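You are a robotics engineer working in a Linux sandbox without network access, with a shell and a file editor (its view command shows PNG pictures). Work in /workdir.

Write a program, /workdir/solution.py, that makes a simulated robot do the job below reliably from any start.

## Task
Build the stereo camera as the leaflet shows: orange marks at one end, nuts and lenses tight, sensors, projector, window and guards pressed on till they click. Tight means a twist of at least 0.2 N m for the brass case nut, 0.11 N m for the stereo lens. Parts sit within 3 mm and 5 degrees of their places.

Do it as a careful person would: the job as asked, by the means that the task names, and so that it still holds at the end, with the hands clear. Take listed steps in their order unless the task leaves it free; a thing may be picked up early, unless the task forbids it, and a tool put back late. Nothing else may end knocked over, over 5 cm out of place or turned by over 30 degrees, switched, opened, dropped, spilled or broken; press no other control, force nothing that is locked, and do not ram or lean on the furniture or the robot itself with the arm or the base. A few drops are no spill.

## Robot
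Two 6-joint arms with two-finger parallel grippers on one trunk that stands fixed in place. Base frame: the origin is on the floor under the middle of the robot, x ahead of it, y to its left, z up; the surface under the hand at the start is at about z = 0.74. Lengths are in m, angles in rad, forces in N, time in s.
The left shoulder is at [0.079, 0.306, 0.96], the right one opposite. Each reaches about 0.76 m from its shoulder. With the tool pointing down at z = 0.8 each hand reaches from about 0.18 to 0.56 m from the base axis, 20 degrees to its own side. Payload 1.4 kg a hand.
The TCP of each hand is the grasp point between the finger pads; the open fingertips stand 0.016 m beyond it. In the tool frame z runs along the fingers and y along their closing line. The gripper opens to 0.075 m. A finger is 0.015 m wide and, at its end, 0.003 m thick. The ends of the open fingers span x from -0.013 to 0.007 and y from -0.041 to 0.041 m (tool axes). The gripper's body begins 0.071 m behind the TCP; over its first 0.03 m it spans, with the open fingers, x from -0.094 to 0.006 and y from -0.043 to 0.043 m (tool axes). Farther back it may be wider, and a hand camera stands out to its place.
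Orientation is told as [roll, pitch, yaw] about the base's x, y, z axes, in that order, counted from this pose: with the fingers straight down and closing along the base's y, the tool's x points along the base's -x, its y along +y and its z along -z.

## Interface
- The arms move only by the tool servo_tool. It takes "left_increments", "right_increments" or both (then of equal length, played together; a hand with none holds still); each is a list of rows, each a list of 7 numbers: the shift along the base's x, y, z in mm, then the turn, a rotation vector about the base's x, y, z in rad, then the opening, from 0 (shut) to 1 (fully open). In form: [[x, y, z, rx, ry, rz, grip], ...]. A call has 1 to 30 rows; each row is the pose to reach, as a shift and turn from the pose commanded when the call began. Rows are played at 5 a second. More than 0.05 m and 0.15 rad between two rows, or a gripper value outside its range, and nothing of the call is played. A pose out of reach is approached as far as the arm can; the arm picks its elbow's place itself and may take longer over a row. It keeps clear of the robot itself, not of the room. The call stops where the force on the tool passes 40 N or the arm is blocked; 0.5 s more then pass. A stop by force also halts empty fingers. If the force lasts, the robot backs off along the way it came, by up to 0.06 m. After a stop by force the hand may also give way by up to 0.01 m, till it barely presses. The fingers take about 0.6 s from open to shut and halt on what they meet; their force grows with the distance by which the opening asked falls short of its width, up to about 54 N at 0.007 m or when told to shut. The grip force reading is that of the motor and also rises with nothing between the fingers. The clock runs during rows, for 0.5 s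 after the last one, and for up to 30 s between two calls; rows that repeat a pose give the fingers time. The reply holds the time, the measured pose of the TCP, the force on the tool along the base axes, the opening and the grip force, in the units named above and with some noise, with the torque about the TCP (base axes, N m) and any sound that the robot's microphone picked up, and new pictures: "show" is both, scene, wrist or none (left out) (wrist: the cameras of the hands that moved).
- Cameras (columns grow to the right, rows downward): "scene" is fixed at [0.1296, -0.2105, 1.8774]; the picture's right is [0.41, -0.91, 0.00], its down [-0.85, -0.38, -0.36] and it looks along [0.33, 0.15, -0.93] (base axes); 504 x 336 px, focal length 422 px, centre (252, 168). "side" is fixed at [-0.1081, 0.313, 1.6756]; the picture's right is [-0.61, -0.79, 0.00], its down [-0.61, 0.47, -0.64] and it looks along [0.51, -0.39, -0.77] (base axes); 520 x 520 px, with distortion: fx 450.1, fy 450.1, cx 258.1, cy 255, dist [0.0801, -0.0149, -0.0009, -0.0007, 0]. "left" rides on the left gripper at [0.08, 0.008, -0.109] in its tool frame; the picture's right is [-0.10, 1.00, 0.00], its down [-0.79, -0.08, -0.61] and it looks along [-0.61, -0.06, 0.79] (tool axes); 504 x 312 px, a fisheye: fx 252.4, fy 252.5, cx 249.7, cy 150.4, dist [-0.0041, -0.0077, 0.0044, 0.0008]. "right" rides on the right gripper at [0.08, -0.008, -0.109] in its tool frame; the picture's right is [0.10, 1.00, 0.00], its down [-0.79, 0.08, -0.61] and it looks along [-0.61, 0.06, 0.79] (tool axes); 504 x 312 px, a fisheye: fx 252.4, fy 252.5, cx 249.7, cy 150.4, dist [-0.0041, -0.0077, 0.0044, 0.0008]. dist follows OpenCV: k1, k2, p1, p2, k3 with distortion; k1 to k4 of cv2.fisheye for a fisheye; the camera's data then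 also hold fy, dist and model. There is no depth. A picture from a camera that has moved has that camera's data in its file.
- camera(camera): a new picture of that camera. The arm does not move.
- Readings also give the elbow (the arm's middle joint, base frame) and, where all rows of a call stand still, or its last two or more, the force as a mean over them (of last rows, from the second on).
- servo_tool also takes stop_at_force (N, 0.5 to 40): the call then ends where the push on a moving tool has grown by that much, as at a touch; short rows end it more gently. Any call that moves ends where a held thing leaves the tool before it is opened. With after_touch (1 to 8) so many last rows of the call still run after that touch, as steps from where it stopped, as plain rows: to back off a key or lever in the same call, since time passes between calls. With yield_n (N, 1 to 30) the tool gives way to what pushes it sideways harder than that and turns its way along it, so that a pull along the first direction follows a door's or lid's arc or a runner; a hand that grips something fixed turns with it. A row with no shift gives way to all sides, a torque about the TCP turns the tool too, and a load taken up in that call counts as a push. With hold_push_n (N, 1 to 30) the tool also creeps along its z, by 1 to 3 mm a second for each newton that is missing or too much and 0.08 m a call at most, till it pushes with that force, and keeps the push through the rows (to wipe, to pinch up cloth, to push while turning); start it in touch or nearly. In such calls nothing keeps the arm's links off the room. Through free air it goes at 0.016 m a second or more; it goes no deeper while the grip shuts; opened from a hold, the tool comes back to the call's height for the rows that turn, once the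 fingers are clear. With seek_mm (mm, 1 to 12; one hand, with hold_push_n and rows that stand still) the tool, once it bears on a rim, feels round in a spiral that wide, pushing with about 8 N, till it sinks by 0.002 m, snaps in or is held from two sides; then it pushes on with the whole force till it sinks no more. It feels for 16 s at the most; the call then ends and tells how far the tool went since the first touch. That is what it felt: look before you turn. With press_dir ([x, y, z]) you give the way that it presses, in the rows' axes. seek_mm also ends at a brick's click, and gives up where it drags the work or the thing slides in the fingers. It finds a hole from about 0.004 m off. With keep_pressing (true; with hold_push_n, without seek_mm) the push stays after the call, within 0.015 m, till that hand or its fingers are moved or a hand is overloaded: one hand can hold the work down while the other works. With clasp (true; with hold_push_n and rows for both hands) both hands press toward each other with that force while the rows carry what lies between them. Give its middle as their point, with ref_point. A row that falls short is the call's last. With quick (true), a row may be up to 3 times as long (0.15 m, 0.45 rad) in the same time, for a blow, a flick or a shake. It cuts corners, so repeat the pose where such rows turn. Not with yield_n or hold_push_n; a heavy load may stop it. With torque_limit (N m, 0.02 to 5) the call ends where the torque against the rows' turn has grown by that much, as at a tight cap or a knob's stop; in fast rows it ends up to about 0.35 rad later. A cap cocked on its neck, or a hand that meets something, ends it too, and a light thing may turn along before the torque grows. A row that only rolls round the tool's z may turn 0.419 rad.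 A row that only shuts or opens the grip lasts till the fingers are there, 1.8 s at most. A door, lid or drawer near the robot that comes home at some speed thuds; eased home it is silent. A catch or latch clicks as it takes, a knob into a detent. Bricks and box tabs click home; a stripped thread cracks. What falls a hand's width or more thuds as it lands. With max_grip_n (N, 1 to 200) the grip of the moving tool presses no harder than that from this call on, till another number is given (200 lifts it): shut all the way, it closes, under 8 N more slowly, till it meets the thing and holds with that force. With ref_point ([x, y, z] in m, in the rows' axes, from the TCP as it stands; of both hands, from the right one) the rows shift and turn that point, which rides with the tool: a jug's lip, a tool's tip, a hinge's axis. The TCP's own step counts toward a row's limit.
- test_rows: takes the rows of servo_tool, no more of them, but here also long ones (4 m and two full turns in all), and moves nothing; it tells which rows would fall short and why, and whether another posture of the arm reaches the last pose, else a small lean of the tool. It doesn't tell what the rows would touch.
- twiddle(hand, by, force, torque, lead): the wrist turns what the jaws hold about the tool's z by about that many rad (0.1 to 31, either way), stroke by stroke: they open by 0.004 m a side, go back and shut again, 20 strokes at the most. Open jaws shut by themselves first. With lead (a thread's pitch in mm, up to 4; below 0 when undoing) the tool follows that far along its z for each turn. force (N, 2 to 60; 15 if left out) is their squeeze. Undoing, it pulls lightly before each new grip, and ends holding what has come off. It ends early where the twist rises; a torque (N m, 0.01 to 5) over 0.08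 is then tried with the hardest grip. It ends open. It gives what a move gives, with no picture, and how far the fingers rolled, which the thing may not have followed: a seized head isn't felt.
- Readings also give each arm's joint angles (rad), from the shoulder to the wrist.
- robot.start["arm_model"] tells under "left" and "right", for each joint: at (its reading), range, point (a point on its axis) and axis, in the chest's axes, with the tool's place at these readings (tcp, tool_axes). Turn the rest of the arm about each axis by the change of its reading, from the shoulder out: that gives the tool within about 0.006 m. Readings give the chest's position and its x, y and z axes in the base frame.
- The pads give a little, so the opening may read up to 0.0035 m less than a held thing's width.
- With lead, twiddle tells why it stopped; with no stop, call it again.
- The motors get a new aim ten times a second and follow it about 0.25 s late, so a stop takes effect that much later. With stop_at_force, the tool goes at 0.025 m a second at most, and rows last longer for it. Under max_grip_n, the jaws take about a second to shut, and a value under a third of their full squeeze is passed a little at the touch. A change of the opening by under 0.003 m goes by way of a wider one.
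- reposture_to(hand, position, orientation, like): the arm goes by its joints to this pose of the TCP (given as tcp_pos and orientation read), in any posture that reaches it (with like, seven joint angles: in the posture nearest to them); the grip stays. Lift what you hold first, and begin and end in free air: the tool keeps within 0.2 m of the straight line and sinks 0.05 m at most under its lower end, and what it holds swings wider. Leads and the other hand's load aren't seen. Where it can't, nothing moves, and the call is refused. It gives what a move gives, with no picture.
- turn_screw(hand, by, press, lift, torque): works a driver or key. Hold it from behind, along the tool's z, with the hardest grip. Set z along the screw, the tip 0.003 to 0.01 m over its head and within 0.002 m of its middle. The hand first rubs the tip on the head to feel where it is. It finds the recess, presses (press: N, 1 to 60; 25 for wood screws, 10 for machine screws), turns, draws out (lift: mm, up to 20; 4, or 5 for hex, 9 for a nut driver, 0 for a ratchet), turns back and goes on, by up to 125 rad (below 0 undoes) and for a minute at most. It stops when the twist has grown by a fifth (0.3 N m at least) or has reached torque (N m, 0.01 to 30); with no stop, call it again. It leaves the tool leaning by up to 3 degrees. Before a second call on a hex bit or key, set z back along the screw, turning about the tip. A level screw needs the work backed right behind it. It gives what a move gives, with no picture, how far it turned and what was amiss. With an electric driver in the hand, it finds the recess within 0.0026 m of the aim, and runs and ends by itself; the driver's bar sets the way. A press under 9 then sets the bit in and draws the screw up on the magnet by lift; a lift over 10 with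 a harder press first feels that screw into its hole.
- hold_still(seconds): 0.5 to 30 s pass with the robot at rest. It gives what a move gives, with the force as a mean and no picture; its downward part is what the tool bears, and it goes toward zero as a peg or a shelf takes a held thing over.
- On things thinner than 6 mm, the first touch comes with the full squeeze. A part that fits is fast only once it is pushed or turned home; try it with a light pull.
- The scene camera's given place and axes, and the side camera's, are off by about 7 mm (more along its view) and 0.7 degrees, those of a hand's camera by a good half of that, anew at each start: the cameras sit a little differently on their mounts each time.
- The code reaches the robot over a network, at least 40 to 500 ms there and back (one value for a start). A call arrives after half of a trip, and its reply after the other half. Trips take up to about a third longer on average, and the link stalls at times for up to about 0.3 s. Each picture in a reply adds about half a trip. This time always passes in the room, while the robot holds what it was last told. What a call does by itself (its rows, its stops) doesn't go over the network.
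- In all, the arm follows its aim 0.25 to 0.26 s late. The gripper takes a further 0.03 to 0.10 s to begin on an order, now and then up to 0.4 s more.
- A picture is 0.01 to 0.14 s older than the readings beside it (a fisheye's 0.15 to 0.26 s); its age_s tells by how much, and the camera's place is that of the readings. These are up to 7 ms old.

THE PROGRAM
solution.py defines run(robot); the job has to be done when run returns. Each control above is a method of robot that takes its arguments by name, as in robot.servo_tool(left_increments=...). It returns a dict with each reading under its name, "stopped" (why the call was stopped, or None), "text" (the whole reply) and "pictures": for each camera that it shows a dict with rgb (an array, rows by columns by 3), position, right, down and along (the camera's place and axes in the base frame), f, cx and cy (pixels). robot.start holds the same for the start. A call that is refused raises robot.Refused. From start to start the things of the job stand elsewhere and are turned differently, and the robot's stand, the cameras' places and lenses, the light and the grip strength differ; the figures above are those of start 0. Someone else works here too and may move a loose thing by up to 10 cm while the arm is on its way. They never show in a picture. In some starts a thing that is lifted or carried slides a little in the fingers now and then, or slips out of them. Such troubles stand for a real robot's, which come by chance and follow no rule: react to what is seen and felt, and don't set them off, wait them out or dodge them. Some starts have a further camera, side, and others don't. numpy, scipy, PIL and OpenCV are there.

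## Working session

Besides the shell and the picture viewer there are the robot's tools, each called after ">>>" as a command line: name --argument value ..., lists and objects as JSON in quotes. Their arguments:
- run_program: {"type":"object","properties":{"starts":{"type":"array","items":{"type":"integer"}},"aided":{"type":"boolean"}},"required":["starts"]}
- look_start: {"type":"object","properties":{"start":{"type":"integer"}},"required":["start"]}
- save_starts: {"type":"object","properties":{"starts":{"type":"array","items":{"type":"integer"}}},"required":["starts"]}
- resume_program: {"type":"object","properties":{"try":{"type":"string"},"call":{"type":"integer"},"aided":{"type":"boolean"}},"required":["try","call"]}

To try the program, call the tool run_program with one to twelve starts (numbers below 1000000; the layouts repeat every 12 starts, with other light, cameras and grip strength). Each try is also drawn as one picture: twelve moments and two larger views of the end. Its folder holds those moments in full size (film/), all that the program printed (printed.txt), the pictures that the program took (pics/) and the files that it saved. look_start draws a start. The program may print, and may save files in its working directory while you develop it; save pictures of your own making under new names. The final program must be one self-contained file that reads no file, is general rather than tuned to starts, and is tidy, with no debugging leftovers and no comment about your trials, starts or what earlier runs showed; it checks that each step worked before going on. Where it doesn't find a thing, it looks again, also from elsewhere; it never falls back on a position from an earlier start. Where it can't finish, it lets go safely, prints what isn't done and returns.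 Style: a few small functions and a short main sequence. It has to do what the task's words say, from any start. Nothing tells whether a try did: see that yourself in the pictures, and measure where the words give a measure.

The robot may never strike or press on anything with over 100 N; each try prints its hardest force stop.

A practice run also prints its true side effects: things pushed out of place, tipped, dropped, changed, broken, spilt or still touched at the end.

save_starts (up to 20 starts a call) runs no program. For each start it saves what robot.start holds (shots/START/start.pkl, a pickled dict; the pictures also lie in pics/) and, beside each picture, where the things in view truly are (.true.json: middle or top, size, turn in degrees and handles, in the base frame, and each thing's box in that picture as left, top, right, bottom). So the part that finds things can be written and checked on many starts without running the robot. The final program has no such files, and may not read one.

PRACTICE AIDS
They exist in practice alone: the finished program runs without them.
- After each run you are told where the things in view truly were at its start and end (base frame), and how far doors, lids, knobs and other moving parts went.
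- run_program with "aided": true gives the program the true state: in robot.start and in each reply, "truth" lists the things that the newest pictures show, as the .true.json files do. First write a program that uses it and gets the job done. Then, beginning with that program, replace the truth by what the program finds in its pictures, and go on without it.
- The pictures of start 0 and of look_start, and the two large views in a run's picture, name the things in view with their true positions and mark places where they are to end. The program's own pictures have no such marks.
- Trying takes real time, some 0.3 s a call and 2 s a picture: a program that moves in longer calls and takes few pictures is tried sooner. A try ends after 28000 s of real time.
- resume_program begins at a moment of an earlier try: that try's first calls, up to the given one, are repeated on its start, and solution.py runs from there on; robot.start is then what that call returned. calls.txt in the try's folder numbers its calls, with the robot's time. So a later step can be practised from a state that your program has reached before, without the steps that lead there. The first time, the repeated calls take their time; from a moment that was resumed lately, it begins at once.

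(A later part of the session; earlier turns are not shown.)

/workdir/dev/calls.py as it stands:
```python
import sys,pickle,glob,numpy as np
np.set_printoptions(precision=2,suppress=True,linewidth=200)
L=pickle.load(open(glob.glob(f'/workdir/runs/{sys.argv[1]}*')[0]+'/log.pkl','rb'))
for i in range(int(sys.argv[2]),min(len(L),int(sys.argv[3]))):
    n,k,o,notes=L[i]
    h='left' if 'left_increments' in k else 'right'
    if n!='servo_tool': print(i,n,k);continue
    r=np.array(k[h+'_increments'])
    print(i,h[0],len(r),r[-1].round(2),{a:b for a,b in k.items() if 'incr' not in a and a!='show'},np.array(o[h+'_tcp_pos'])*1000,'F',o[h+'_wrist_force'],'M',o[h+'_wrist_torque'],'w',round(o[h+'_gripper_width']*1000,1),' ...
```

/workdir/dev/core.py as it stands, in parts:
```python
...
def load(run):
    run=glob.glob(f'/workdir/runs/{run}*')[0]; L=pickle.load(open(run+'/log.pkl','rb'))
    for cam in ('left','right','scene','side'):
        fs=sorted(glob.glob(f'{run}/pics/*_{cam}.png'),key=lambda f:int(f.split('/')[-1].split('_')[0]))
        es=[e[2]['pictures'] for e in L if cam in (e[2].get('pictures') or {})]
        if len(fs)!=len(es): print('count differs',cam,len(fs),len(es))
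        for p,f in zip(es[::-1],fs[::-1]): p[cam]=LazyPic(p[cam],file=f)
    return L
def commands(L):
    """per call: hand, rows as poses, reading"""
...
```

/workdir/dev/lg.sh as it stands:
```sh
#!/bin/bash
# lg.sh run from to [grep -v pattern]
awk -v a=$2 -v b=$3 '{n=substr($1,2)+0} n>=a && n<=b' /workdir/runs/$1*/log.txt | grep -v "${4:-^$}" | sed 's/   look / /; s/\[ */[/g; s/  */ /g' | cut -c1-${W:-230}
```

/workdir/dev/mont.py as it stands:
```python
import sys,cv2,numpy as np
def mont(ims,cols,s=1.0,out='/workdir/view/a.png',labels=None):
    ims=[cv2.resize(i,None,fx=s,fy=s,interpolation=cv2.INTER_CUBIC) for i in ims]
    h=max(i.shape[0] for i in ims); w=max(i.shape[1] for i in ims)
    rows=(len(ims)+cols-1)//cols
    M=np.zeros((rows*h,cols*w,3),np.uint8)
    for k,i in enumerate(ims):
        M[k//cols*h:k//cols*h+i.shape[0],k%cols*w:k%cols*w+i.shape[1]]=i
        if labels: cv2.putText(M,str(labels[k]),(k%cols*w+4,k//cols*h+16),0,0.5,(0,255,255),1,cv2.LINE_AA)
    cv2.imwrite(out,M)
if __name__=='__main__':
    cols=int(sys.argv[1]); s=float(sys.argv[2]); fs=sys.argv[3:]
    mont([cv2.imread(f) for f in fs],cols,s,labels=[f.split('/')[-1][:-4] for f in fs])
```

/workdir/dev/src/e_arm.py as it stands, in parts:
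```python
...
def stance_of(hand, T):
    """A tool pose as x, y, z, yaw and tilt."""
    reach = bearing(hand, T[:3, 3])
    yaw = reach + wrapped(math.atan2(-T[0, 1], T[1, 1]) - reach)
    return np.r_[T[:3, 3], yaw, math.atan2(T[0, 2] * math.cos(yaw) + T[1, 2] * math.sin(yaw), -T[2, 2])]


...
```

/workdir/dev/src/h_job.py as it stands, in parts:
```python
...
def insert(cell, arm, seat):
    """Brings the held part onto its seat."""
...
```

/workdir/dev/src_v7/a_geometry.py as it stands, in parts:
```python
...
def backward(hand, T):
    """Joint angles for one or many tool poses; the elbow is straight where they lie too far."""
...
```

>>> run_program --starts '[120,121,122,124]' --aided true

```text
start 120: the program ran to its end; ended at 1265 s after 369 calls; force stops 0; side effects: sc back tipped; picture: runs/028_start120/film.png
truly, at the start (base frame, m): main circuit board middle [0.634, 0.242, 0.749], turned -1.0 degrees; white spacer middle [0.34, -0.154, 0.75], turned 134.0 degrees; white spacer middle [0.417, 0.153, 0.75], turned -113.0 degrees; camera shell middle [0.618, -0.437, 0.759], turned 75.0 degrees; image sensor middle [0.411, 0.037, 0.748], turned 41.0 degrees; image sensor middle [0.554, 0.083, 0.748], turned -38.0 degrees; pattern projector middle [0.341, 0.195, 0.75], turned 105.0 degrees; projector window middle [0.402, -0.128, 0.748], turned 25.0 degrees; brass case nut middle [0.341, 0.033, 0.747], turned 69.0 degrees; stereo lens middle [0.367, -0.316, 0.76], turned -112.0 degrees; lens guard middle [0.475, -0.303, 0.764], turned 128.0 degrees; brass case nut middle [0.463, 0.311, 0.747], turned -45.0 degrees; stereo lens middle [0.341, -0.409, 0.76], turned -41.0 degrees; lens guard middle [0.461, -0.445, 0.764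], turned 92.0 degrees; camera back plate middle [0.475, -0.12, 0.773], turned -90.0 degrees
truly, at the end (base frame, m): main circuit board middle [0.634, 0.242, 0.749], turned -1.0 degrees; white spacer middle [0.34, -0.154, 0.75], turned 134.0 degrees; white spacer middle [0.301, -0.144, 0.75], turned -100.0 degrees; camera shell middle [0.618, -0.437, 0.759], turned 75.0 degrees; image sensor middle [0.413, 0.036, 0.748], turned 45.0 degrees; image sensor middle [0.298, -0.453, 0.748], turned 90.0 degrees; pattern projector middle [0.259, 0.252, 0.755], turned 60.0 degrees; projector window middle [0.402, -0.128, 0.748], turned 25.0 degrees; brass case nut middle [0.341, 0.033, 0.747], turned 69.0 degrees; stereo lens middle [0.349, -0.297, 0.755], turned 120.0 degrees; lens guard middle [0.475, -0.303, 0.764], turned 128.0 degrees; stereo lens middle [0.341, -0.409, 0.76], turned -41.0 degrees; lens guard middle [0.445, -0.451, 0.761], turned -91.0 degrees; camera back plate middle [0.597, -0.19, 0.755], turned -110.0 degrees
found@124s all 
window (i win//89 WRONG win0) <#31 the window is no longer where it lay> 
lens (i len89) len:r >/ (i len/89 off0) <#55 no way> 
spacer (i spa75) spa:l >/ LOST@297 (i spa75) (i spa75) (i spa/16 none) (i spa/63 off180) spa:l >/ (i spa/54 off180) spa:l >/ (i spa/52 off0) spa:r > (i spa73 off0) UP@571 
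nut (i nut72) nut:l >/ (i nut/86 off0) <#182 no way> 
sensor (i sen91) sen:l >/ (i sen/96 off0) sen:l >// LOST@767 (i sen93) (i sen//96 off0) sen:l >/ (i sen/95 off0) sen:r > (i sen93 off0) UP@937 
guard (i gua79) gua:r >/ (i gua/69 off0) <#295 no way> 
projector (i pro95) pro:l >/ (i pro/90 off1) pro:r >// LOST@1149 #336!stopped in row 30 (right hand)/None (i pro//94 off0) pro:l >/ <#369 the left arm doesn't get where it should> | 1265s, wall 1120, cpu 173

start 121: the program ran to its end; ended at 982 s after 279 calls; force stops 3, the hardest at 40 N; side effects: none; picture: runs/028_start121/film.png
truly, at the start (base frame, m): main circuit board middle [0.639, 0.336, 0.749], turned -90.0 degrees; white spacer middle [0.412, 0.359, 0.75], turned -33.0 degrees; white spacer middle [0.566, 0.374, 0.75], turned 35.0 degrees; camera shell middle [0.665, -0.266, 0.759], turned 174.0 degrees; image sensor middle [0.403, 0.229, 0.748], turned -143.0 degrees; image sensor middle [0.409, 0.42, 0.748], turned -122.0 degrees; pattern projector middle [0.515, 0.467, 0.75], turned -67.0 degrees; projector window middle [0.377, -0.128, 0.748], turned -16.0 degrees; brass case nut middle [0.458, 0.337, 0.747], turned -83.0 degrees; stereo lens middle [0.389, -0.204, 0.76], turned 120.0 degrees; lens guard middle [0.513, -0.18, 0.764], turned 81.0 degrees; brass case nut middle [0.342, 0.459, 0.747], turned -96.0 degrees; stereo lens middle [0.352, -0.378, 0.76], turned 114.0 degrees; lens guard middle [0.465, -0.35, 0.764], turned -87.0 degrees; camera back plate middle [0.525, 0.08, 0.773], turned -90.0 degrees
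truly, at the end (base frame, m): main circuit board middle [0.639, 0.336, 0.749], turned -90.0 degrees; white spacer middle [0.337, 0.295, 0.747], turned 29.0 degrees; white spacer middle [0.566, 0.374, 0.75], turned 35.0 degrees; camera shell middle [0.665, -0.266, 0.759], turned 174.0 degrees; image sensor middle [0.397, 0.202, 0.748], turned 89.0 degrees; image sensor middle [0.409, 0.42, 0.748], turned -122.0 degrees; pattern projector middle [0.449, 0.497, 0.755], turned -85.0 degrees; projector window middle [0.348, -0.148, 0.754], turned 93.0 degrees; brass case nut middle [0.458, 0.337, 0.747], turned -83.0 degrees; stereo lens middle [0.389, -0.204, 0.76], turned 120.0 degrees; lens guard middle [0.513, -0.18, 0.764], turned 81.0 degrees; brass case nut middle [0.35, 0.452, 0.752], turned 29.0 degrees; stereo lens middle [0.349, -0.306, 0.755], turned -144.0 degrees; lens guard middle [0.442, -0.348, 0.761], turned 150.0 degrees; camera back plate middle [0.525, 0.08, 0.773], turned -90.0 degrees
found@96s {'sensor': 3} 
nut (i nut86) nut:l >/ (i nut/81 off1) <#45 no way> 
guard (i gua78) gua:r >/ (i gua/64 off0) <#70 no way> 
spacer (i spa79) spa:l >/ LOST@310 (i spa78) (i spa/18 none) (i spa/45 off0) (i spa73) (i nut54 WRONG nut90) (i spa/23 WRONG gua90) (i len87 none) #136!stopped in row 4 (right hand):/None #140!stopped in row 2 (right hand):/None <#141 the right arm doesn't get where it should> 
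lens #143!stopped in row 7 (right hand):/None (i len88) len:r >/ (i len/85 off7) <#168 no way> 
projector (i pro95) pro:l >/ (i pro/87 off10) <#194 no way> 
window (i win//91 WRONG win0) win:r >/ (i win/88 off8) <#222 no way> 
sensor (i sen92) sen:l >/ (i sen/94 off1) sen:l >// LOST@918 (i sen92) (i sen//66 WRONG win90) <#279 the fingers didn't close on the sensor> | 982s, wall 835, cpu 146

start 122: the program ran to its end; ended at 1447 s after 393 calls; force stops 0; side effects: none; picture: runs/028_start122/film.png
truly, at the start (base frame, m): main circuit board middle [0.53, 0.014, 0.749], turned -88.0 degrees; white spacer middle [0.492, -0.148, 0.75], turned 49.0 degrees; white spacer middle [0.323, -0.032, 0.75], turned 9.0 degrees; camera shell middle [0.515, -0.408, 0.759], turned 63.0 degrees; image sensor middle [0.299, 0.037, 0.748], turned -78.0 degrees; image sensor middle [0.366, 0.13, 0.748], turned -13.0 degrees; pattern projector middle [0.37, 0.278, 0.75], turned 86.0 degrees; projector window middle [0.356, -0.359, 0.748], turned -89.0 degrees; brass case nut middle [0.217, 0.027, 0.747], turned 3.0 degrees; stereo lens middle [0.264, -0.452, 0.76], turned 134.0 degrees; lens guard middle [0.369, -0.433, 0.764], turned -58.0 degrees; brass case nut middle [0.219, 0.089, 0.747], turned 2.0 degrees; stereo lens middle [0.292, -0.548, 0.76], turned 68.0 degrees; lens guard middle [0.359, -0.539, 0.764], turned 82.0 degrees; camera back plate middle [0.425, -0.12, 0.773], turned -90.0 degrees
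truly, at the end (base frame, m): main circuit board middle [0.53, 0.014, 0.749], turned -88.0 degrees; white spacer middle [0.492, -0.148, 0.75], turned 49.0 degrees; white spacer middle [0.248, 0.053, 0.747], turned 1.0 degrees; camera shell middle [0.515, -0.408, 0.759], turned 63.0 degrees; image sensor middle [0.299, 0.037, 0.748], turned -78.0 degrees; image sensor middle [0.399, 0.149, 0.754], turned -120.0 degrees; pattern projector middle [0.206, 0.306, 0.754], turned -90.0 degrees; projector window middle [0.248, -0.303, 0.748], turned 139.0 degrees; brass case nut middle [0.217, 0.027, 0.747], turned 3.0 degrees; stereo lens middle [0.247, -0.445, 0.759], turned 64.0 degrees; lens guard middle [0.369, -0.433, 0.764], turned -58.0 degrees; brass case nut middle [0.219, 0.089, 0.747], turned 2.0 degrees; stereo lens middle [0.292, -0.548, 0.76], turned 68.0 degrees; lens guard middle [0.305, -0.399, 0.761], turned 149.0 degrees; camera back plate middle [0.425, -0.12, 0.773], turned -90.0 degrees
found@170s all 
window (i win//90 WRONG win0) win:r >/ (i win/89 off0) win:r >// LOST@285 (i spa8 none) (i pro89) (i win/18 none) <#104 the right arm doesn't get where it should> 
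spacer (i spa77) spa:l >/ LOST@470 (i spa76) (i spa73) (i spa/36 off14) (i spa/14 none) (i spa/16 none) (i spa/16 none) (i spa21 none) (i spa/25 none) (i spa/21 none) <#199 the left arm doesn't get where it should> 
lens (i len90) len:r >/ (i len/80 off2) len:r >// LOST@979 (i len91) <#259 the left arm doesn't get where it should> 
guard (i gua79) gua:r >/ (i gua/61 off1) <#293 the fingers don't get round the guard> 
nut <#304 the left arm doesn't get where it should> 
sensor (i sen92) sen:l >/ (i sen/94 off1) <#329 no way> 
projector (i pro//91 WRONG pro0) pro:l >/ (i pro/90 off0) pro:l >// LOST@1372 (i pro//93 off0) pro:l >/ #387!stopped in row 28 (left hand):/None <#393 the left arm doesn't get where it should> | 1447s, wall 1240, cpu 220

start 124: the program ran to its end; ended at 1212 s after 381 calls; force stops 0; side effects: none; picture: runs/028_start124/film.png
truly, at the start (base frame, m): main circuit board middle [0.695, 0.331, 0.749], turned 85.0 degrees; white spacer middle [0.368, 0.073, 0.75], turned -157.0 degrees; white spacer middle [0.536, 0.309, 0.75], turned 9.0 degrees; camera shell middle [0.462, -0.411, 0.759], turned -7.0 degrees; image sensor middle [0.447, 0.316, 0.748], turned 16.0 degrees; image sensor middle [0.485, 0.369, 0.748], turned -175.0 degrees; pattern projector middle [0.416, 0.45, 0.75], turned 175.0 degrees; projector window middle [0.379, -0.065, 0.748], turned 27.0 degrees; brass case nut middle [0.384, 0.279, 0.747], turned -17.0 degrees; stereo lens middle [0.351, -0.184, 0.76], turned 136.0 degrees; lens guard middle [0.547, -0.16, 0.764], turned -29.0 degrees; brass case nut middle [0.333, 0.297, 0.747], turned -94.0 degrees; stereo lens middle [0.328, -0.249, 0.76], turned -134.0 degrees; lens guard middle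 [0.454, -0.161, 0.764], turned 148.0 degrees; camera back plate middle [0.525, 0.03, 0.773], turned -90.0 degrees
truly, at the end (base frame, m): main circuit board middle [0.695, 0.331, 0.749], turned 85.0 degrees; white spacer middle [0.348, 0.049, 0.75], turned 106.0 degrees; white spacer middle [0.536, 0.309, 0.75], turned 9.0 degrees; camera shell middle [0.462, -0.411, 0.759], turned -7.0 degrees; image sensor middle [0.447, 0.316, 0.748], turned 16.0 degrees; image sensor middle [0.495, 0.348, 0.754], turned 91.0 degrees; pattern projector middle [0.313, 0.419, 0.755], turned -61.0 degrees; projector window middle [0.348, -0.105, 0.754], turned 121.0 degrees; brass case nut middle [0.384, 0.279, 0.747], turned -17.0 degrees; stereo lens middle [0.351, -0.184, 0.76], turned 136.0 degrees; lens guard middle [0.547, -0.16, 0.764], turned -29.0 degrees; brass case nut middle [0.346, 0.297, 0.752], turned -89.0 degrees; stereo lens middle [0.328, -0.249, 0.76], turned -134.0 degrees; lens guard middle [0.303, 0.152, 0.761], turned 121.0 degrees; camera back plate middle [0.525, 0.03, 0.773], turned -90.0 degrees; leaflet middle [0.781, -0.071, 0.873], turned -102.0 degrees
found@92s all 
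lens (i len85) <#30 the right arm doesn't get where it should> 
projector (i pro94) pro:l >/ (i pro/89 off0) <#55 no way> 
nut (i nut65) nut:l >/ (i nut/81 off0) <#77 no way> 
sensor (i sen90) sen:l >/ (i sen/93 off0) <#100 no way> 
spacer (i spa72) spa:l >/ LOST@404 (i spa76) (i spa79) (i spa/51 off180) spa:l > (i spa70 off0) UP@520 
guard (i gua78) gua:r >/ (i gua/67 off0) gua:l >// LOST@653 (i gua59) (i gua//72 off0) gua:l >/ (i gua/66 off0) <#232 the right arm doesn't get where it should> 
window (i win//91 WRONG win0) win:l >/ (i win/90 off0) win:r >// LOST@909 (i win//95 off0) win:r >/ (i win/89 off1) win:r > (i win//92 WRONG win0 off180) win:r >/ (i win/90 off179) win:r > (i win//92 WRONG win0 off180) win:r >/ UP@1212 | 1212s, wall 1096, cpu 157
```

```bash
cd /workdir; W=260 dev/lg.sh 028_start120 332 345; python dev/calls.py 028_start120 334 341 J | cut -c1-330;  W=260 dev/lg.sh 028_start120 358 369; python dev/calls.py 028_start120 360 370 J | cut -c1-330
```

```text
#335 1149s set_down r(0.384 0.159 0.809 y166 t-38) lag[0.3 0.7 5.7] F[-0.2 -1.5 -1.9] Mz-0.01 w44.6 projector B[-275.1 -75.7 19.5 y-94.5 t180.0]T[-275 -76 0 y-137 t180] pla98/617 boa100/85 pro100/62 sen97/109 nut97/91 nut84/78
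#335 1149s forget projector B[-275.1 -75.7 19.5 y-94.5 t180.0]T[-275 -76 0 y-137 t180] body
#336 1158s !! stopped in row 30 (right hand): the arm was blocked (hand on something outside); the commanded pose is now the measured one stopped in row 30 (right hand): the arm was blocked (hand on something outside); the commanded pose is now the measured on
#340 1172s scan_long l(0.500 0.205 0.951 y-22 t12) lag[0.1 -3. -0.7] F[-4. 0.5 -1.9] Mz0.01 w74.9 pla!46/256 boa93/374 win88/70 sen95/84 spa87/62 spa74/25
#341 1181s scan_long l(0.449 0.140 0.921 y69 t-9) lag[0.4 -0.1 -1. ] F[-0.5 -1.1 0.3] Mz0.03 w74.9 pla93/40 boa94/125
#341 1181s admit projector B[-275.5 -76.1 0.4 y100.6 t0.0]T[-256 -304 0 y-117 t180] [0.389, 0.16] q0.86 s0.77
#343 1193s scan_long l(0.395 0.199 0.807 y-98 t11) lag[-1.1 -1.2 -0. ] F[0.4 0.1 -0.1] Mz0.02 w74.9 pla88/36 boa82/72 pro62/95 sen91/49 nut100/111
#345 1201s scan_long l(0.366 0.132 0.808 y52 t11) lag[-0.8 -0.7 -0.6] F[0. 0.3 1. ] Mz-0.03 w74.9 pla!39/114 boa76/91 pro77/118 sen97/107
334 r 3 [ 0.  -0.   0.   0.   0.  -0.   0.6] {} [390.2 161.1 769.6] F [-0.8, -4.1, -0.8] M [-0.02, 0.03, 0.0] w 44.6 g 0.0   J [1.187, 1.669, 0.0, 0.072, 1.351, 2.201, -1.745]
335 r 18 [ 0.3  -2.04 45.02 -0.01  0.01 -0.    0.6 ] {} [390.  159.1 813.4] F [-0.2, -1.5, -1.9] M [0.02, 0.04, -0.01] w 44.6 g 0.0   J [1.185, 1.543, 0.0, 0.155, 1.403, 2.199, -1.747]
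336 r 30 [-100.79 -483.09   81.55    0.87   -0.11   -2.71    0.6 ] {} [ 551.1 -291.7  804.8] F [-1.9, -0.2, 1.9] M [0.02, 0.15, 0.03] w 44.6 g 0.2  stopped in row 30 (right hand): the arm was blocked (hand on J [0.01, 1.511, 0.0, 0.016, 1.576, 1.527, -0.089]
337 r 4 [-14.18  -0.14  23.41  -0.     0.05  -0.     0.6 ] {} [ 538.3 -292.2  831.7] F [-8.8, 0.6, 0.6] M [0.02, -0.04, 0.02] w 44.6 g 0.0   J [0.01, 1.286, 0.0, 0.374, 1.485, 1.529, -0.089]
338 r 10 [-0.   0.  -0.  -0.   0.  -0.   0.6] {} [ 535.3 -292.   824.5] F [-2.4, 0.7, -1.2] M [0.02, -0.08, -0.01] w 44.6 g 0.0   J [0.012, 1.295, 0.0, 0.387, 1.48, 1.532, -0.089]
339 r 21 [-269.78 -134.27   95.9    -0.05   -0.13   -0.6     0.6 ] {} [ 265.3 -425.5  926.9] F [-0.2, 0.7, 2.2] M [-0.01, 0.03, 0.01] w 44.6 g 0.0   J [-0.557, -0.037, 0.0, 2.059, 1.005, 1.546, -0.051]
340 l 17 [ 237.7  -228.4    31.39   -0.     -0.11   -0.9     1.  ] {} [510.4 196.3 954.1] F [-4.0, 0.5, -1.9] M [0.01, -0.03, 0.01] w 74.9 g 0.1   J [0.218, 0.744, 0.0, 0.895, 1.262, 1.515, -0.113]
#359 1240s set_down l(0.253 0.251 0.808 y-30 t-40) lag[0.2 -1.2 3.4] F[1.8 -0.7 -0.1] Mz0.04 w44.9 projector B[-368.1 -209.3 14.7 y-160.2 t90.0]T[-300 -469 -6 y170 t90] pro88/57
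#360 1244s scan_long l(0.245 0.297 0.807 y-88 t11) lag[-0.9 -1.2 0.1] F[0.5 -0.5 1.4] Mz-0.02 w75.0 projector B[-367.6 -208.2 14.7 y-160.0 t90.0]T[-300 -469 -6 y170 t90] boa100/92 pro93/116 nut100/28 nut95/79
#362 1253s scan_long l(0.228 0.222 0.806 y62 t11) lag[0.2 0.6 0.7] F[1.4 0.1 -0.8] Mz-0.04 w75.0 projector B[-367.6 -208.1 14.7 y-159.9 t90.0]T[-300 -469 -6 y170 t90] boa95/214 pro97/84 nut!57/17
#363 1258s !! None left hand out of reach, approached as far as the arm can: row 13 (row 13: the arm would meet the robot's body; short by 0.003 m and 0.07 rad)
#364 1259s !! None left hand out of reach, approached as far as the arm can: row 1 (row 1: the arm would meet the robot's body; short by 0.015 m and 0.0 rad)
#365 1260s !! None left hand out of reach, approached as far as the arm can: row 3 (row 3: the arm would meet the robot's body; short by 0.009 m and 0.035 rad)
#366 1261s !! None left hand out of reach, approached as far as the arm can: row 2 (row 2: the arm would meet the robot's body; short by 0.003 m and 0.087 rad)
#367 1262s !! None left hand out of reach, approached as far as the arm can: row 1 (row 1: the arm would meet the robot's body; short by 0.015 m and 0.0 rad)
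#368 1263s !! None left hand out of reach, approached as far as the arm can: row 3 (row 3: the arm would meet the robot's body; short by 0.01 m and 0.035 rad)
#369 1265s !! None left hand out of reach, approached as far as the arm can: row 2 (row 2: the arm would meet the robot's body; short by 0.004 m and 0.087 rad)
#369 1265s <#369 the left arm doesn't get where it should>
360 l 19 [-5.41 50.01  1.65 -0.76 -0.52 -0.95  1.  ] {} [254.1 293.4 808.8] F [0.5, -0.5, 1.4] M [0.04, 0.05, -0.02] w 75.0 g 0.0   J [0.073, -0.075, 0.0, 2.62, 0.539, 1.361, -1.393]
361 l 30 [ 90.44 -75.01   8.77  -0.08   0.06   2.54   1.  ] {} [342.4 217.8 816.4] F [-0.9, 2.0, 0.1] M [-0.03, -0.03, -0.07] w 75.0 g 0.0   J [0.232, 0.232, 0.0, 2.244, 0.559, 1.73, 1.293]
362 l 8 [-103.37   -3.08   -7.63   -0.01    0.01    0.06    1.  ] {} [240.  213.5 809.3] F [1.4, 0.1, -0.8] M [-0.04, -0.01, -0.04] w 75.0 g 0.0   J [0.372, -0.077, 0.0, 2.623, 0.532, 1.74, 1.501]
363 l 19 [-21.43  43.12  -0.19   0.04  -0.04  -1.31   1.  ] {} [222.  249.8 815.7] F [2.1, -0.5, -0.2] M [-0.01, 0.02, 0.04] w 75.0 g 0.0   J [0.257, -0.23, 0.0, 2.714, 0.436, 1.609, 0.319]
364 l 4 [-0. -0. 45. -0. -0.  0.  1.] {} [222.  249.8 815.7] F [1.4, -0.4, -0.5] M [0.03, 0.01, 0.05] w 75.0 g 0.1   J [0.257, -0.23, 0.0, 2.714, 0.436, 1.609, 0.319]
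365 l 10 [-0.  0.  0.  0.  0.  0.  1.] {} [223.9 249.5 817.1] F [0.1, -1.1, 4.1] M [0.03, 0.06, 0.07] w 75.0 g 0.1   J [0.246, -0.234, 0.0, 2.71, 0.433, 1.597, 0.305]
366 l 8 [-5.26  8.41 -7.33  0.01 -0.01 -0.23  1.  ] {} [223.6 249.6 816.9] F [0.1, -0.3, 1.1] M [-0.03, 0.01, 0.01] w 75.0 g 0.1   J [0.248, -0.234, 0.0, 2.712, 0.433, 1.597, 0.305]
367 l 4 [-0.  0. 45.  0.  0.  0.  1.] {} [223.5 249.6 816.8] F [0.5, -0.8, 1.9] M [0.0, 0.0, 0.02] w 75.0 g 0.0   J [0.248, -0.234, 0.0, 2.712, 0.433, 1.597, 0.305]
368 l 10 [ 0.  0.  0.  0.  0. -0.  1.] {} [224.1 249.3 817.1] F [1.1, -0.1, 0.5] M [-0.04, -0.02, 0.04] w 75.0 g 0.2   J [0.251, -0.237, 0.0, 2.714, 0.429, 1.6, 0.309]
369 l 8 [-5.59  8.28 -7.35  0.01  0.   -0.23  1.  ] {} [224.  249.3 817.1] F [0.7, -0.4, 0.3] M [0.0, -0.03, 0.03] w 75.0 g 0.1   J [0.251, -0.237, 0.0, 2.714, 0.429, 1.6, 0.309]
```

View /workdir/runs/028_start120/film.png

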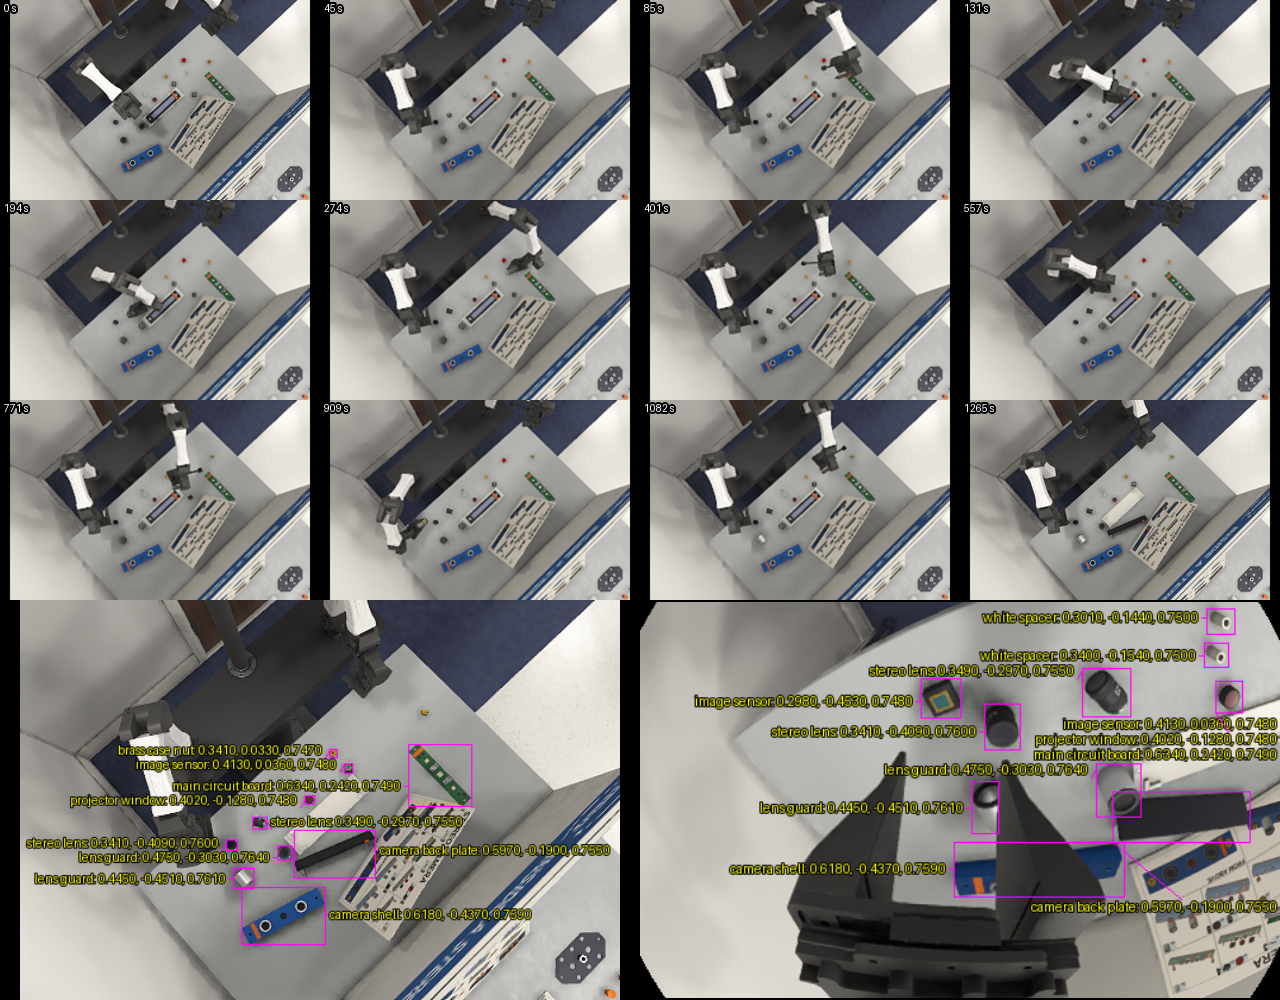

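```bash
cd /workdir; W=200 dev/lg.sh 028_start120 322 335; python dev/calls.py 028_start120 326 335 J | cut -c1-330; cat > /tmp/t.py <<'EOF'
import sys; sys.path.insert(0,'/workdir/dev')
from core import *
import io
with contextlib.redirect_stdout(io.StringIO()): L=load(sys.argv[1])
C=commands(L)
for i in map(int,sys.argv[2:]):
    h,Ts,R=C[i]; print(i,h,L[i][2]['text'].split('\n')[0][:200])
    for T in Ts[::2]: print('   ',backward(h,T),stance_of(h,T))
    print('  read',np.delete(L[i][2][h+'_joint angles'],2),stance_of(h,R))
EOF
cp /tmp/t.py dev/rows.py; python dev/rows.py 028_start120 329 330
```

```text
#322 1111s straddle r(0.356 0.142 0.800 y60 t49) lag[-2.6 -1.8 -3.6] F[0.3 -0.3 1.3] Mz0.03 w44.9 projector B[-254.7 -112.1 14.7 y-161.2 t90.0]T[-263 -107 -6 y59 t90] pla100/38 pro99/111 sen96/76
#325 1115s straddle r(0.353 0.139 0.758 y60 t49) lag[0.2 0. -0.8] F[-0.7 -1.7 0.2] Mz0.02 w44.9 projector B[-254.7 -112.2 14.7 y-161.0 t90.0]T[-263 -107 -6 y59 t90] pro100/63 sen100/27 nut80/68
#327 1119s pick_up r(0.352 0.139 0.794 y59 t48) lag[2.2 2.3 7.4] F[-0.8 -0.5 -0.6] Mz-0.03 w27.7 projector B[-253.0 -113.9 48.2 y-126.3 t90.9]T[-262 -109 27 y60 t91] pla100/37 pro*100/37 sen99/72
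#327 1119s picked r(0.352 0.139 0.794 y59 t48) lag[2.2 2.3 7.4] F[-0.8 -0.5 -0.6] Mz-0.03 w27.7 projector B[-253.0 -113.9 48.2 y-126.3 t90.9]T[-262 -109 27 y60 t91]
#327 1119s SET DOWN [0.392, 0.155] 180
#330 1136s scan_long r(0.390 0.163 0.825 y166 t-39) lag[-2.5 -6.9 -7.6] F[0.1 -3.1 1. ] Mz-0.05 w27.7 projector B[-277.1 -69.9 87.2 y-95.0 t177.7]T[-277 -70 67 y-138 t177] pla98/596 boa100/100 gua61/2
#331 1139s set_down r(0.391 0.165 0.815 y166 t-40) lag[-4. -8. -40.7] F[-0.5 -2.9 -0.5] Mz-0.02 w27.7 projector B[-279.2 -68.8 76.9 y-94.5 t177.7]T[-279 -68 56 y-138 t178] pla98/585 boa99/93 pro*100/3
#335 1149s set_down r(0.384 0.159 0.809 y166 t-38) lag[0.3 0.7 5.7] F[-0.2 -1.5 -1.9] Mz-0.01 w44.6 projector B[-275.1 -75.7 19.5 y-94.5 t180.0]T[-275 -76 0 y-137 t180] pla98/617 boa100/85 pro100/62 s
#335 1149s forget projector B[-275.1 -75.7 19.5 y-94.5 t180.0]T[-275 -76 0 y-137 t180] body
326 r 3 [ 0.  0.  0.  0.  0. -0.  0.] {'max_grip_n': 200} [359.4 142.5 769.6] F [-1.8, -2.4, 0.7] M [0.05, 0.02, -0.01] w 27.7 g 54.0   J [0.951, 0.798, 0.0, 1.868, -0.419, 1.477, -0.04]
327 r 7 [ 2.15  1.66 43.7   0.01 -0.    0.    0.  ] {} [358.3 140.5 803.7] F [-0.8, -0.5, -0.6] M [0.05, -0.05, -0.03] w 27.7 g 54.0   J [0.949, 0.7, 0.0, 1.857, -0.295, 1.478, -0.042]
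328 r 30 [ -7.05 -39.74 -13.32  -1.1   -0.09   1.15   0.  ] {} [356.3 107.5 797.9] F [-0.7, -1.6, -0.3] M [0.15, -0.07, -0.04] w 27.7 g 53.8   J [1.058, 1.395, 0.0, 0.316, 1.496, 1.674, -1.215]
329 r 30 [39.37 53.61 23.88 -0.21 -0.53  0.67  0.  ] {} [395.4 163.7 829.4] F [0.1, -3.3, 0.3] M [0.01, 0.03, -0.01] w 27.7 g 54.4   J [1.18, 1.587, 0.0, 0.01, 1.442, 2.208, -1.74]
330 r 5 [0. 0. 0. 0. 0. 0. 0.] {} [395.3 163.6 829.2] F [0.1, -3.1, 1.0] M [-0.01, 0.06, -0.05] w 27.7 g 53.2   J [1.18, 1.587, 0.0, 0.01, 1.442, 2.208, -1.74]
331 r 6 [ -0.59   0.9  -43.88   0.     0.    -0.     0.  ] {} [396.2 165.6 818.4] F [-0.5, -2.9, -0.5] M [0.0, 0.05, -0.02] w 27.7 g 54.4   J [1.185, 1.614, 0.0, 0.01, 1.414, 2.231, -1.749]
332 r 7 [ -6.45  -4.47 -30.65  -0.02   0.04   0.01   0.  ] {} [393.6 164.8 783.5] F [-0.8, -4.0, 0.1] M [0.02, -0.01, -0.01] w 27.7 g 53.5   J [1.187, 1.679, 0.0, 0.01, 1.368, 2.22, -1.749]
333 r 9 [ 4.21  8.74 27.01 -0.05  0.02 -0.07  0.  ] {} [391.2 159.6 768.6] F [2.1, 10.6, 0.8] M [0.12, -0.06, 0.01] w 27.7 g 53.9   J [1.183, 1.679, 0.0, 0.054, 1.358, 2.201, -1.745]
334 r 3 [ 0.  -0.   0.   0.   0.  -0.   0.6] {} [390.2 161.1 769.6] F [-0.8, -4.1, -0.8] M [-0.02, 0.03, 0.0] w 44.6 g 0.0   J [1.187, 1.669, 0.0, 0.072, 1.351, 2.201, -1.745]
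329 right clock: 1134.1
    [ 1.06  1.39  0.33  1.51  1.68 -1.22] [ 0.35  0.1   0.8   2.28 -0.13]
    [ 1.08  1.4   0.33  1.51  1.77 -1.29] [ 0.36  0.11  0.8   2.38 -0.21]
    [ 1.11  1.41  0.33  1.51  1.85 -1.37] [ 0.36  0.11  0.8   2.49 -0.3 ]
    [ 1.13  1.42  0.33  1.49  1.94 -1.45] [ 0.37  0.11  0.8   2.59 -0.38]
    [ 1.15  1.44  0.33  1.44  2.03 -1.54] [ 0.38  0.13  0.8   2.7  -0.46]
    [ 1.16  1.41  0.33  1.33  2.1  -1.64] [ 0.39  0.15  0.82  2.79 -0.54]
    [ 1.17  1.3   0.57  1.18  2.13 -1.68] [ 0.39  0.16  0.82  2.83 -0.57]
    [ 1.17  1.24  0.71  1.07  2.16 -1.72] [ 0.39  0.16  0.82  2.87 -0.6 ]
    [ 1.18  1.19  0.82  0.97  2.19 -1.77] [ 0.39  0.16  0.82  2.91 -0.63]
    [ 1.18  1.15  0.92  0.88  2.22 -1.81] [ 0.39  0.16  0.82  2.95 -0.67]
    [ 1.18  1.14  0.97  0.83  2.23 -1.84] [ 0.39  0.16  0.82  2.96 -0.68]
    [ 1.18  1.14  0.97  0.83  2.23 -1.84] [ 0.39  0.16  0.82  2.96 -0.68]
    [ 1.18  1.14  0.97  0.83  2.23 -1.84] [ 0.39  0.16  0.82  2.96 -0.68]
    [ 1.18  1.14  0.97  0.83  2.23 -1.84] [ 0.39  0.16  0.82  2.96 -0.68]
    [ 1.18  1.14  0.97  0.83  2.23 -1.84] [ 0.39  0.16  0.82  2.96 -0.68]
    [ 1.18  1.14  0.97  0.83  2.23 -1.84] [ 0.39  0.16  0.82  2.96 -0.68]
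  read [ 1.18  1.59  0.01  1.44  2.21 -1.74] [ 0.4   0.16  0.83  2.89 -0.64]
330 right clock: 1135.8
    [ 1.18  1.14  0.97  0.83  2.23 -1.84] [ 0.39  0.16  0.82  2.96 -0.68]
    [ 1.18  1.14  0.97  0.83  2.23 -1.84] [ 0.39  0.16  0.82  2.96 -0.68]
    [ 1.18  1.14  0.97  0.83  2.23 -1.84] [ 0.39  0.16  0.82  2.96 -0.68]
  read [ 1.18  1.59  0.01  1.44  2.21 -1.74] [ 0.4   0.16  0.83  2.89 -0.64]
```

```bash
cd /workdir; for r in 121 122 124; do echo == $r; grep -n '!!' runs/028_start$r/log.txt | cut -c1-230 | awk 'NR<=24'; done; cat > /tmp/t2.py <<'EOF'
import glob,pickle,numpy as np
for f in sorted(glob.glob('/workdir/runs/02[1-8]*/log.pkl')):
    L=pickle.load(open(f,'rb'))
    e=[(o[h+'_joint angles'][3],i,h[0]) for i,(n,k,o,_) in enumerate(L) for h in ('left','right') if h+'_joint angles' in o]
    l=[(o[h+'_joint angles'][1],i,h[0]) for i,(n,k,o,_) in enumerate(L) for h in ('left','right') if h+'_joint angles' in o]
    print(f.split('/')[-2],min(e),min(l),sum('out of reach' in o.get('text','') for n,k,o,_ in L))
EOF
python /tmp/t2.py
```

```text
== 121
145:#134 523s    !! None the right forearm leant on something, up to 5 N
146:#136 527s    !! stopped in row 4 (right hand): the force on the tool passed its limit at 40 N (the readings are from after the stop); the commanded pose is now the measured one stopped in row 4 (right hand): the force on the t
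147:#140 535s    !! stopped in row 2 (right hand): the force on the tool passed its limit at 40 N (the readings are from after the stop); the commanded pose is now the measured one stopped in row 2 (right hand): the force on the t
149:#143 544s    !! stopped in row 7 (right hand): the force on the tool passed its limit at 40 N (the readings are from after the stop); the commanded pose is now the measured one stopped in row 7 (right hand): the force on the t
214:#215 771s    !! None right hand out of reach, approached as far as the arm can: row 1 (row 1: joint 6 at its end (1 is at the shoulder); short by 0.007 m and 0.052 rad)
== 122
79:#72 285s    !! None right hand out of reach, approached as far as the arm can: row 1 (row 1: the arm would meet the robot's body; short by 0.008 m and 0.0 rad)
82:#73 286s    !! None right hand out of reach, approached as far as the arm can: row 1 (row 1: the arm would meet the robot's body; short by 0.015 m and 0.0 rad)
83:#74 287s    !! None right hand out of reach, approached as far as the arm can: row 3 (row 3: the arm would meet the robot's body; short by 0.013 m and 0.052 rad)
84:#75 288s    !! None right hand out of reach, approached as far as the arm can: row 1 (row 1: the arm would meet the robot's body; short by 0.013 m and 0.0 rad)
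85:#76 289s    !! None right hand out of reach, approached as far as the arm can: row 1 (row 1: the arm would meet the robot's body; short by 0.014 m and 0.0 rad)
86:#77 290s    !! None right hand out of reach, approached as far as the arm can: row 3 (row 3: the arm would meet the robot's body; short by 0.012 m and 0.052 rad)
104:#98 391s    !! None right hand out of reach, approached as far as the arm can: row 13 (row 13: the arm would meet the robot's body; short by 0.02 m and 0.017 rad)
105:#101 397s    !! None right hand out of reach, approached as far as the arm can: row 3 (row 3: the arm would meet the robot's body; short by 0.01 m and 0.0 rad)
106:#104 402s    !! None right hand out of reach, approached as far as the arm can: row 3 (row 3: the arm would meet the robot's body; short by 0.009 m and 0.0 rad)
185:#193 832s    !! None left hand out of reach, approached as far as the arm can: row 28 (row 28: the arm would meet the robot's body; short by 0.002 m and 0.07 rad)
186:#196 838s    !! None left hand out of reach, approached as far as the arm can: row 3 (row 3: the arm would meet the robot's body; short by 0.014 m and 0.017 rad)
187:#199 844s    !! None left hand out of reach, approached as far as the arm can: row 3 (row 3: the arm would meet the robot's body; short by 0.015 m and 0.0 rad)
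196:#207 879s    !! None right hand out of reach, approached as far as the arm can: row 9 (row 9: the arm would meet the robot's body; short by 0.004 m and 0.122 rad)
232:#253 1026s    !! None left hand out of reach, approached as far as the arm can: row 3 (row 3: the arm would meet the robot's body; short by 0.007 m and 0.087 rad)
233:#256 1032s    !! None left hand out of reach, approached as far as the arm can: row 3 (row 3: the arm would meet the robot's body; short by 0.011 m and 0.07 rad)
234:#259 1037s    !! None left hand out of reach, approached as far as the arm can: row 2 (row 2: the arm would meet the robot's body; short by 0.004 m and 0.017 rad)
264:#298 1169s    !! None left hand out of reach, approached as far as the arm can: row 4 (row 4: the arm would meet the robot's body; short by 0.007 m and 0.0 rad)
265:#301 1175s    !! None left hand out of reach, approached as far as the arm can: row 3 (row 3: the arm would meet the robot's body; short by 0.018 m and 0.0 rad)
266:#304 1181s    !! None left hand out of reach, approached as far as the arm can: row 3 (row 3: the arm would meet the robot's body; short by 0.019 m and 0.0 rad)
341:#387 1437s    !! stopped in row 28 (left hand): the arm was blocked (arm near the robot's body); the commanded pose is now the measured one left hand out of reach, approached as far as the arm can: row 28 (row 28: the arm woul
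342:#390 1442s    !! None left hand out of reach, approached as far as the arm can: row 3 (row 3: the arm would meet the robot's body; short by 0.006 m and 0.0 rad)
343:#393 1447s    !! None left hand out of reach, approached as far as the arm can: row 2 (row 2: the arm would meet the robot's body; short by 0.008 m and 0.0 rad)
== 124
40:#24 116s    !! None right hand out of reach, approached as far as the arm can: row 13 (row 13: the arm would meet the robot's body; short by 0.003 m and 0.0 rad)
41:#25 117s    !! None right hand out of reach, approached as far as the arm can: row 1 (row 1: the arm would meet the robot's body; short by 0.009 m and 0.0 rad)
42:#26 118s    !! None right hand out of reach, approached as far as the arm can: row 3 (row 3: the arm would meet the robot's body; short by 0.012 m and 0.035 rad)
43:#27 119s    !! None right hand out of reach, approached as far as the arm can: row 2 (row 2: the arm would meet the robot's body; short by 0.006 m and 0.017 rad)
44:#28 120s    !! None right hand out of reach, approached as far as the arm can: row 1 (row 1: the arm would meet the robot's body; short by 0.01 m and 0.0 rad)
45:#29 121s    !! None right hand out of reach, approached as far as the arm can: row 3 (row 3: the arm would meet the robot's body; short by 0.012 m and 0.035 rad)
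46:#30 122s    !! None right hand out of reach, approached as far as the arm can: row 1 (row 1: the arm would meet the robot's body; short by 0.003 m and 0.0 rad)
230:#226 776s    !! None right hand out of reach, approached as far as the arm can: row 20 (row 20: the arm would meet the robot's body; short by 0.005 m and 0.0 rad)
231:#229 781s    !! None right hand out of reach, approached as far as the arm can: row 2 (row 2: the arm would meet the robot's body; short by 0.007 m and 0.0 rad)
232:#232 787s    !! None right hand out of reach, approached as far as the arm can: row 4 (row 4: the arm would meet the robot's body; short by 0.019 m and 0.0 rad)
021_start72 (0.6, 10, 'l') (-0.056, 41, 'l') 0
021_start73 (0.494, 544, 'l') (-0.066, 115, 'r') 0
021_start74 (0.761, 58, 'l') (-0.089, 0, 'r') 2
021_start75 (0.78, 152, 'l') (-0.065, 620, 'l') 0
021_start76 (0.759, 8, 'r') (-0.047, 1, 'r') 0
021_start77 (0.545, 520, 'r') (-0.07, 94, 'r') 0
021_start78 (0.438, 400, 'l') (-0.058, 11, 'r') 0
021_start79 (0.361, 586, 'r') (-0.093, 608, 'r') 1
021_start80 (0.492, 211, 'l') (-0.056, 15, 'l') 0
021_start81 (0.581, 243, 'l') (-0.047, 2, 'l') 0
021_start82 (0.642, 68, 'l') (-0.07, 11, 'r') 4
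021_start83 (0.6, 532, 'r') (-0.068, 458, 'r') 0
025_start84 (0.702, 10, 'l') (-0.052, 2, 'r') 0
025_start85 (0.654, 8, 'r') (-0.096, 465, 'r') 0
025_start86 (0.716, 115, 'l') (-0.059, 17, 'r') 1
025_start87 (0.757, 183, 'l') (-0.058, 2, 'l') 0
025_start88 (0.761, 8, 'r') (-0.066, 84, 'r') 0
025_start89 (0.613, 274, 'r') (-0.072, 474, 'r') 0
025_start90 (0.651, 38, 'l') (-0.093, 446, 'l') 0
025_start91 (0.436, 8, 'r') (-0.077, 26, 'l') 0
025_start92 (0.541, 14, 'l') (-0.101, 0, 'r') 0
025_start93 (0.565, 12, 'l') (-0.077, 110, 'r') 0
025_start94 (0.641, 55, 'l') (-0.07, 11, 'r') 0
025_start95 (0.677, 238, 'r') (-0.072, 696, 'r') 0
027_start100 (0.728, 458, 'r') (-0.354, 452, 'r') 9
027_start102 (0.757, 4, 'l') (-0.072, 146, 'l') 0
027_start103 (0.599, 31, 'l') (-0.075, 11, 'r') 0
027_start106 (0.843, 327, 'r') (-0.079, 187, 'r') 0
027_start115 (0.241, 340, 'l') (-0.077, 14, 'r') 1
027_start96 (0.691, 228, 'l') (-0.051, 2, 'r') 0
027_start97 (0.712, 126, 'r') (-0.122, 129, 'r') 0
027_start98 (0.796, 125, 'l') (-0.105, 0, 'r') 0
028_start120 (0.01, 329, 'r') (-0.237, 368, 'l') 7
028_start121 (0.555, 140, 'r') (-0.075, 149, 'r') 1
028_start122 (0.806, 12, 'l') (-0.372, 209, 'r') 22
028_start124 (0.719, 8, 'r') (-0.382, 32, 'r') 10
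```

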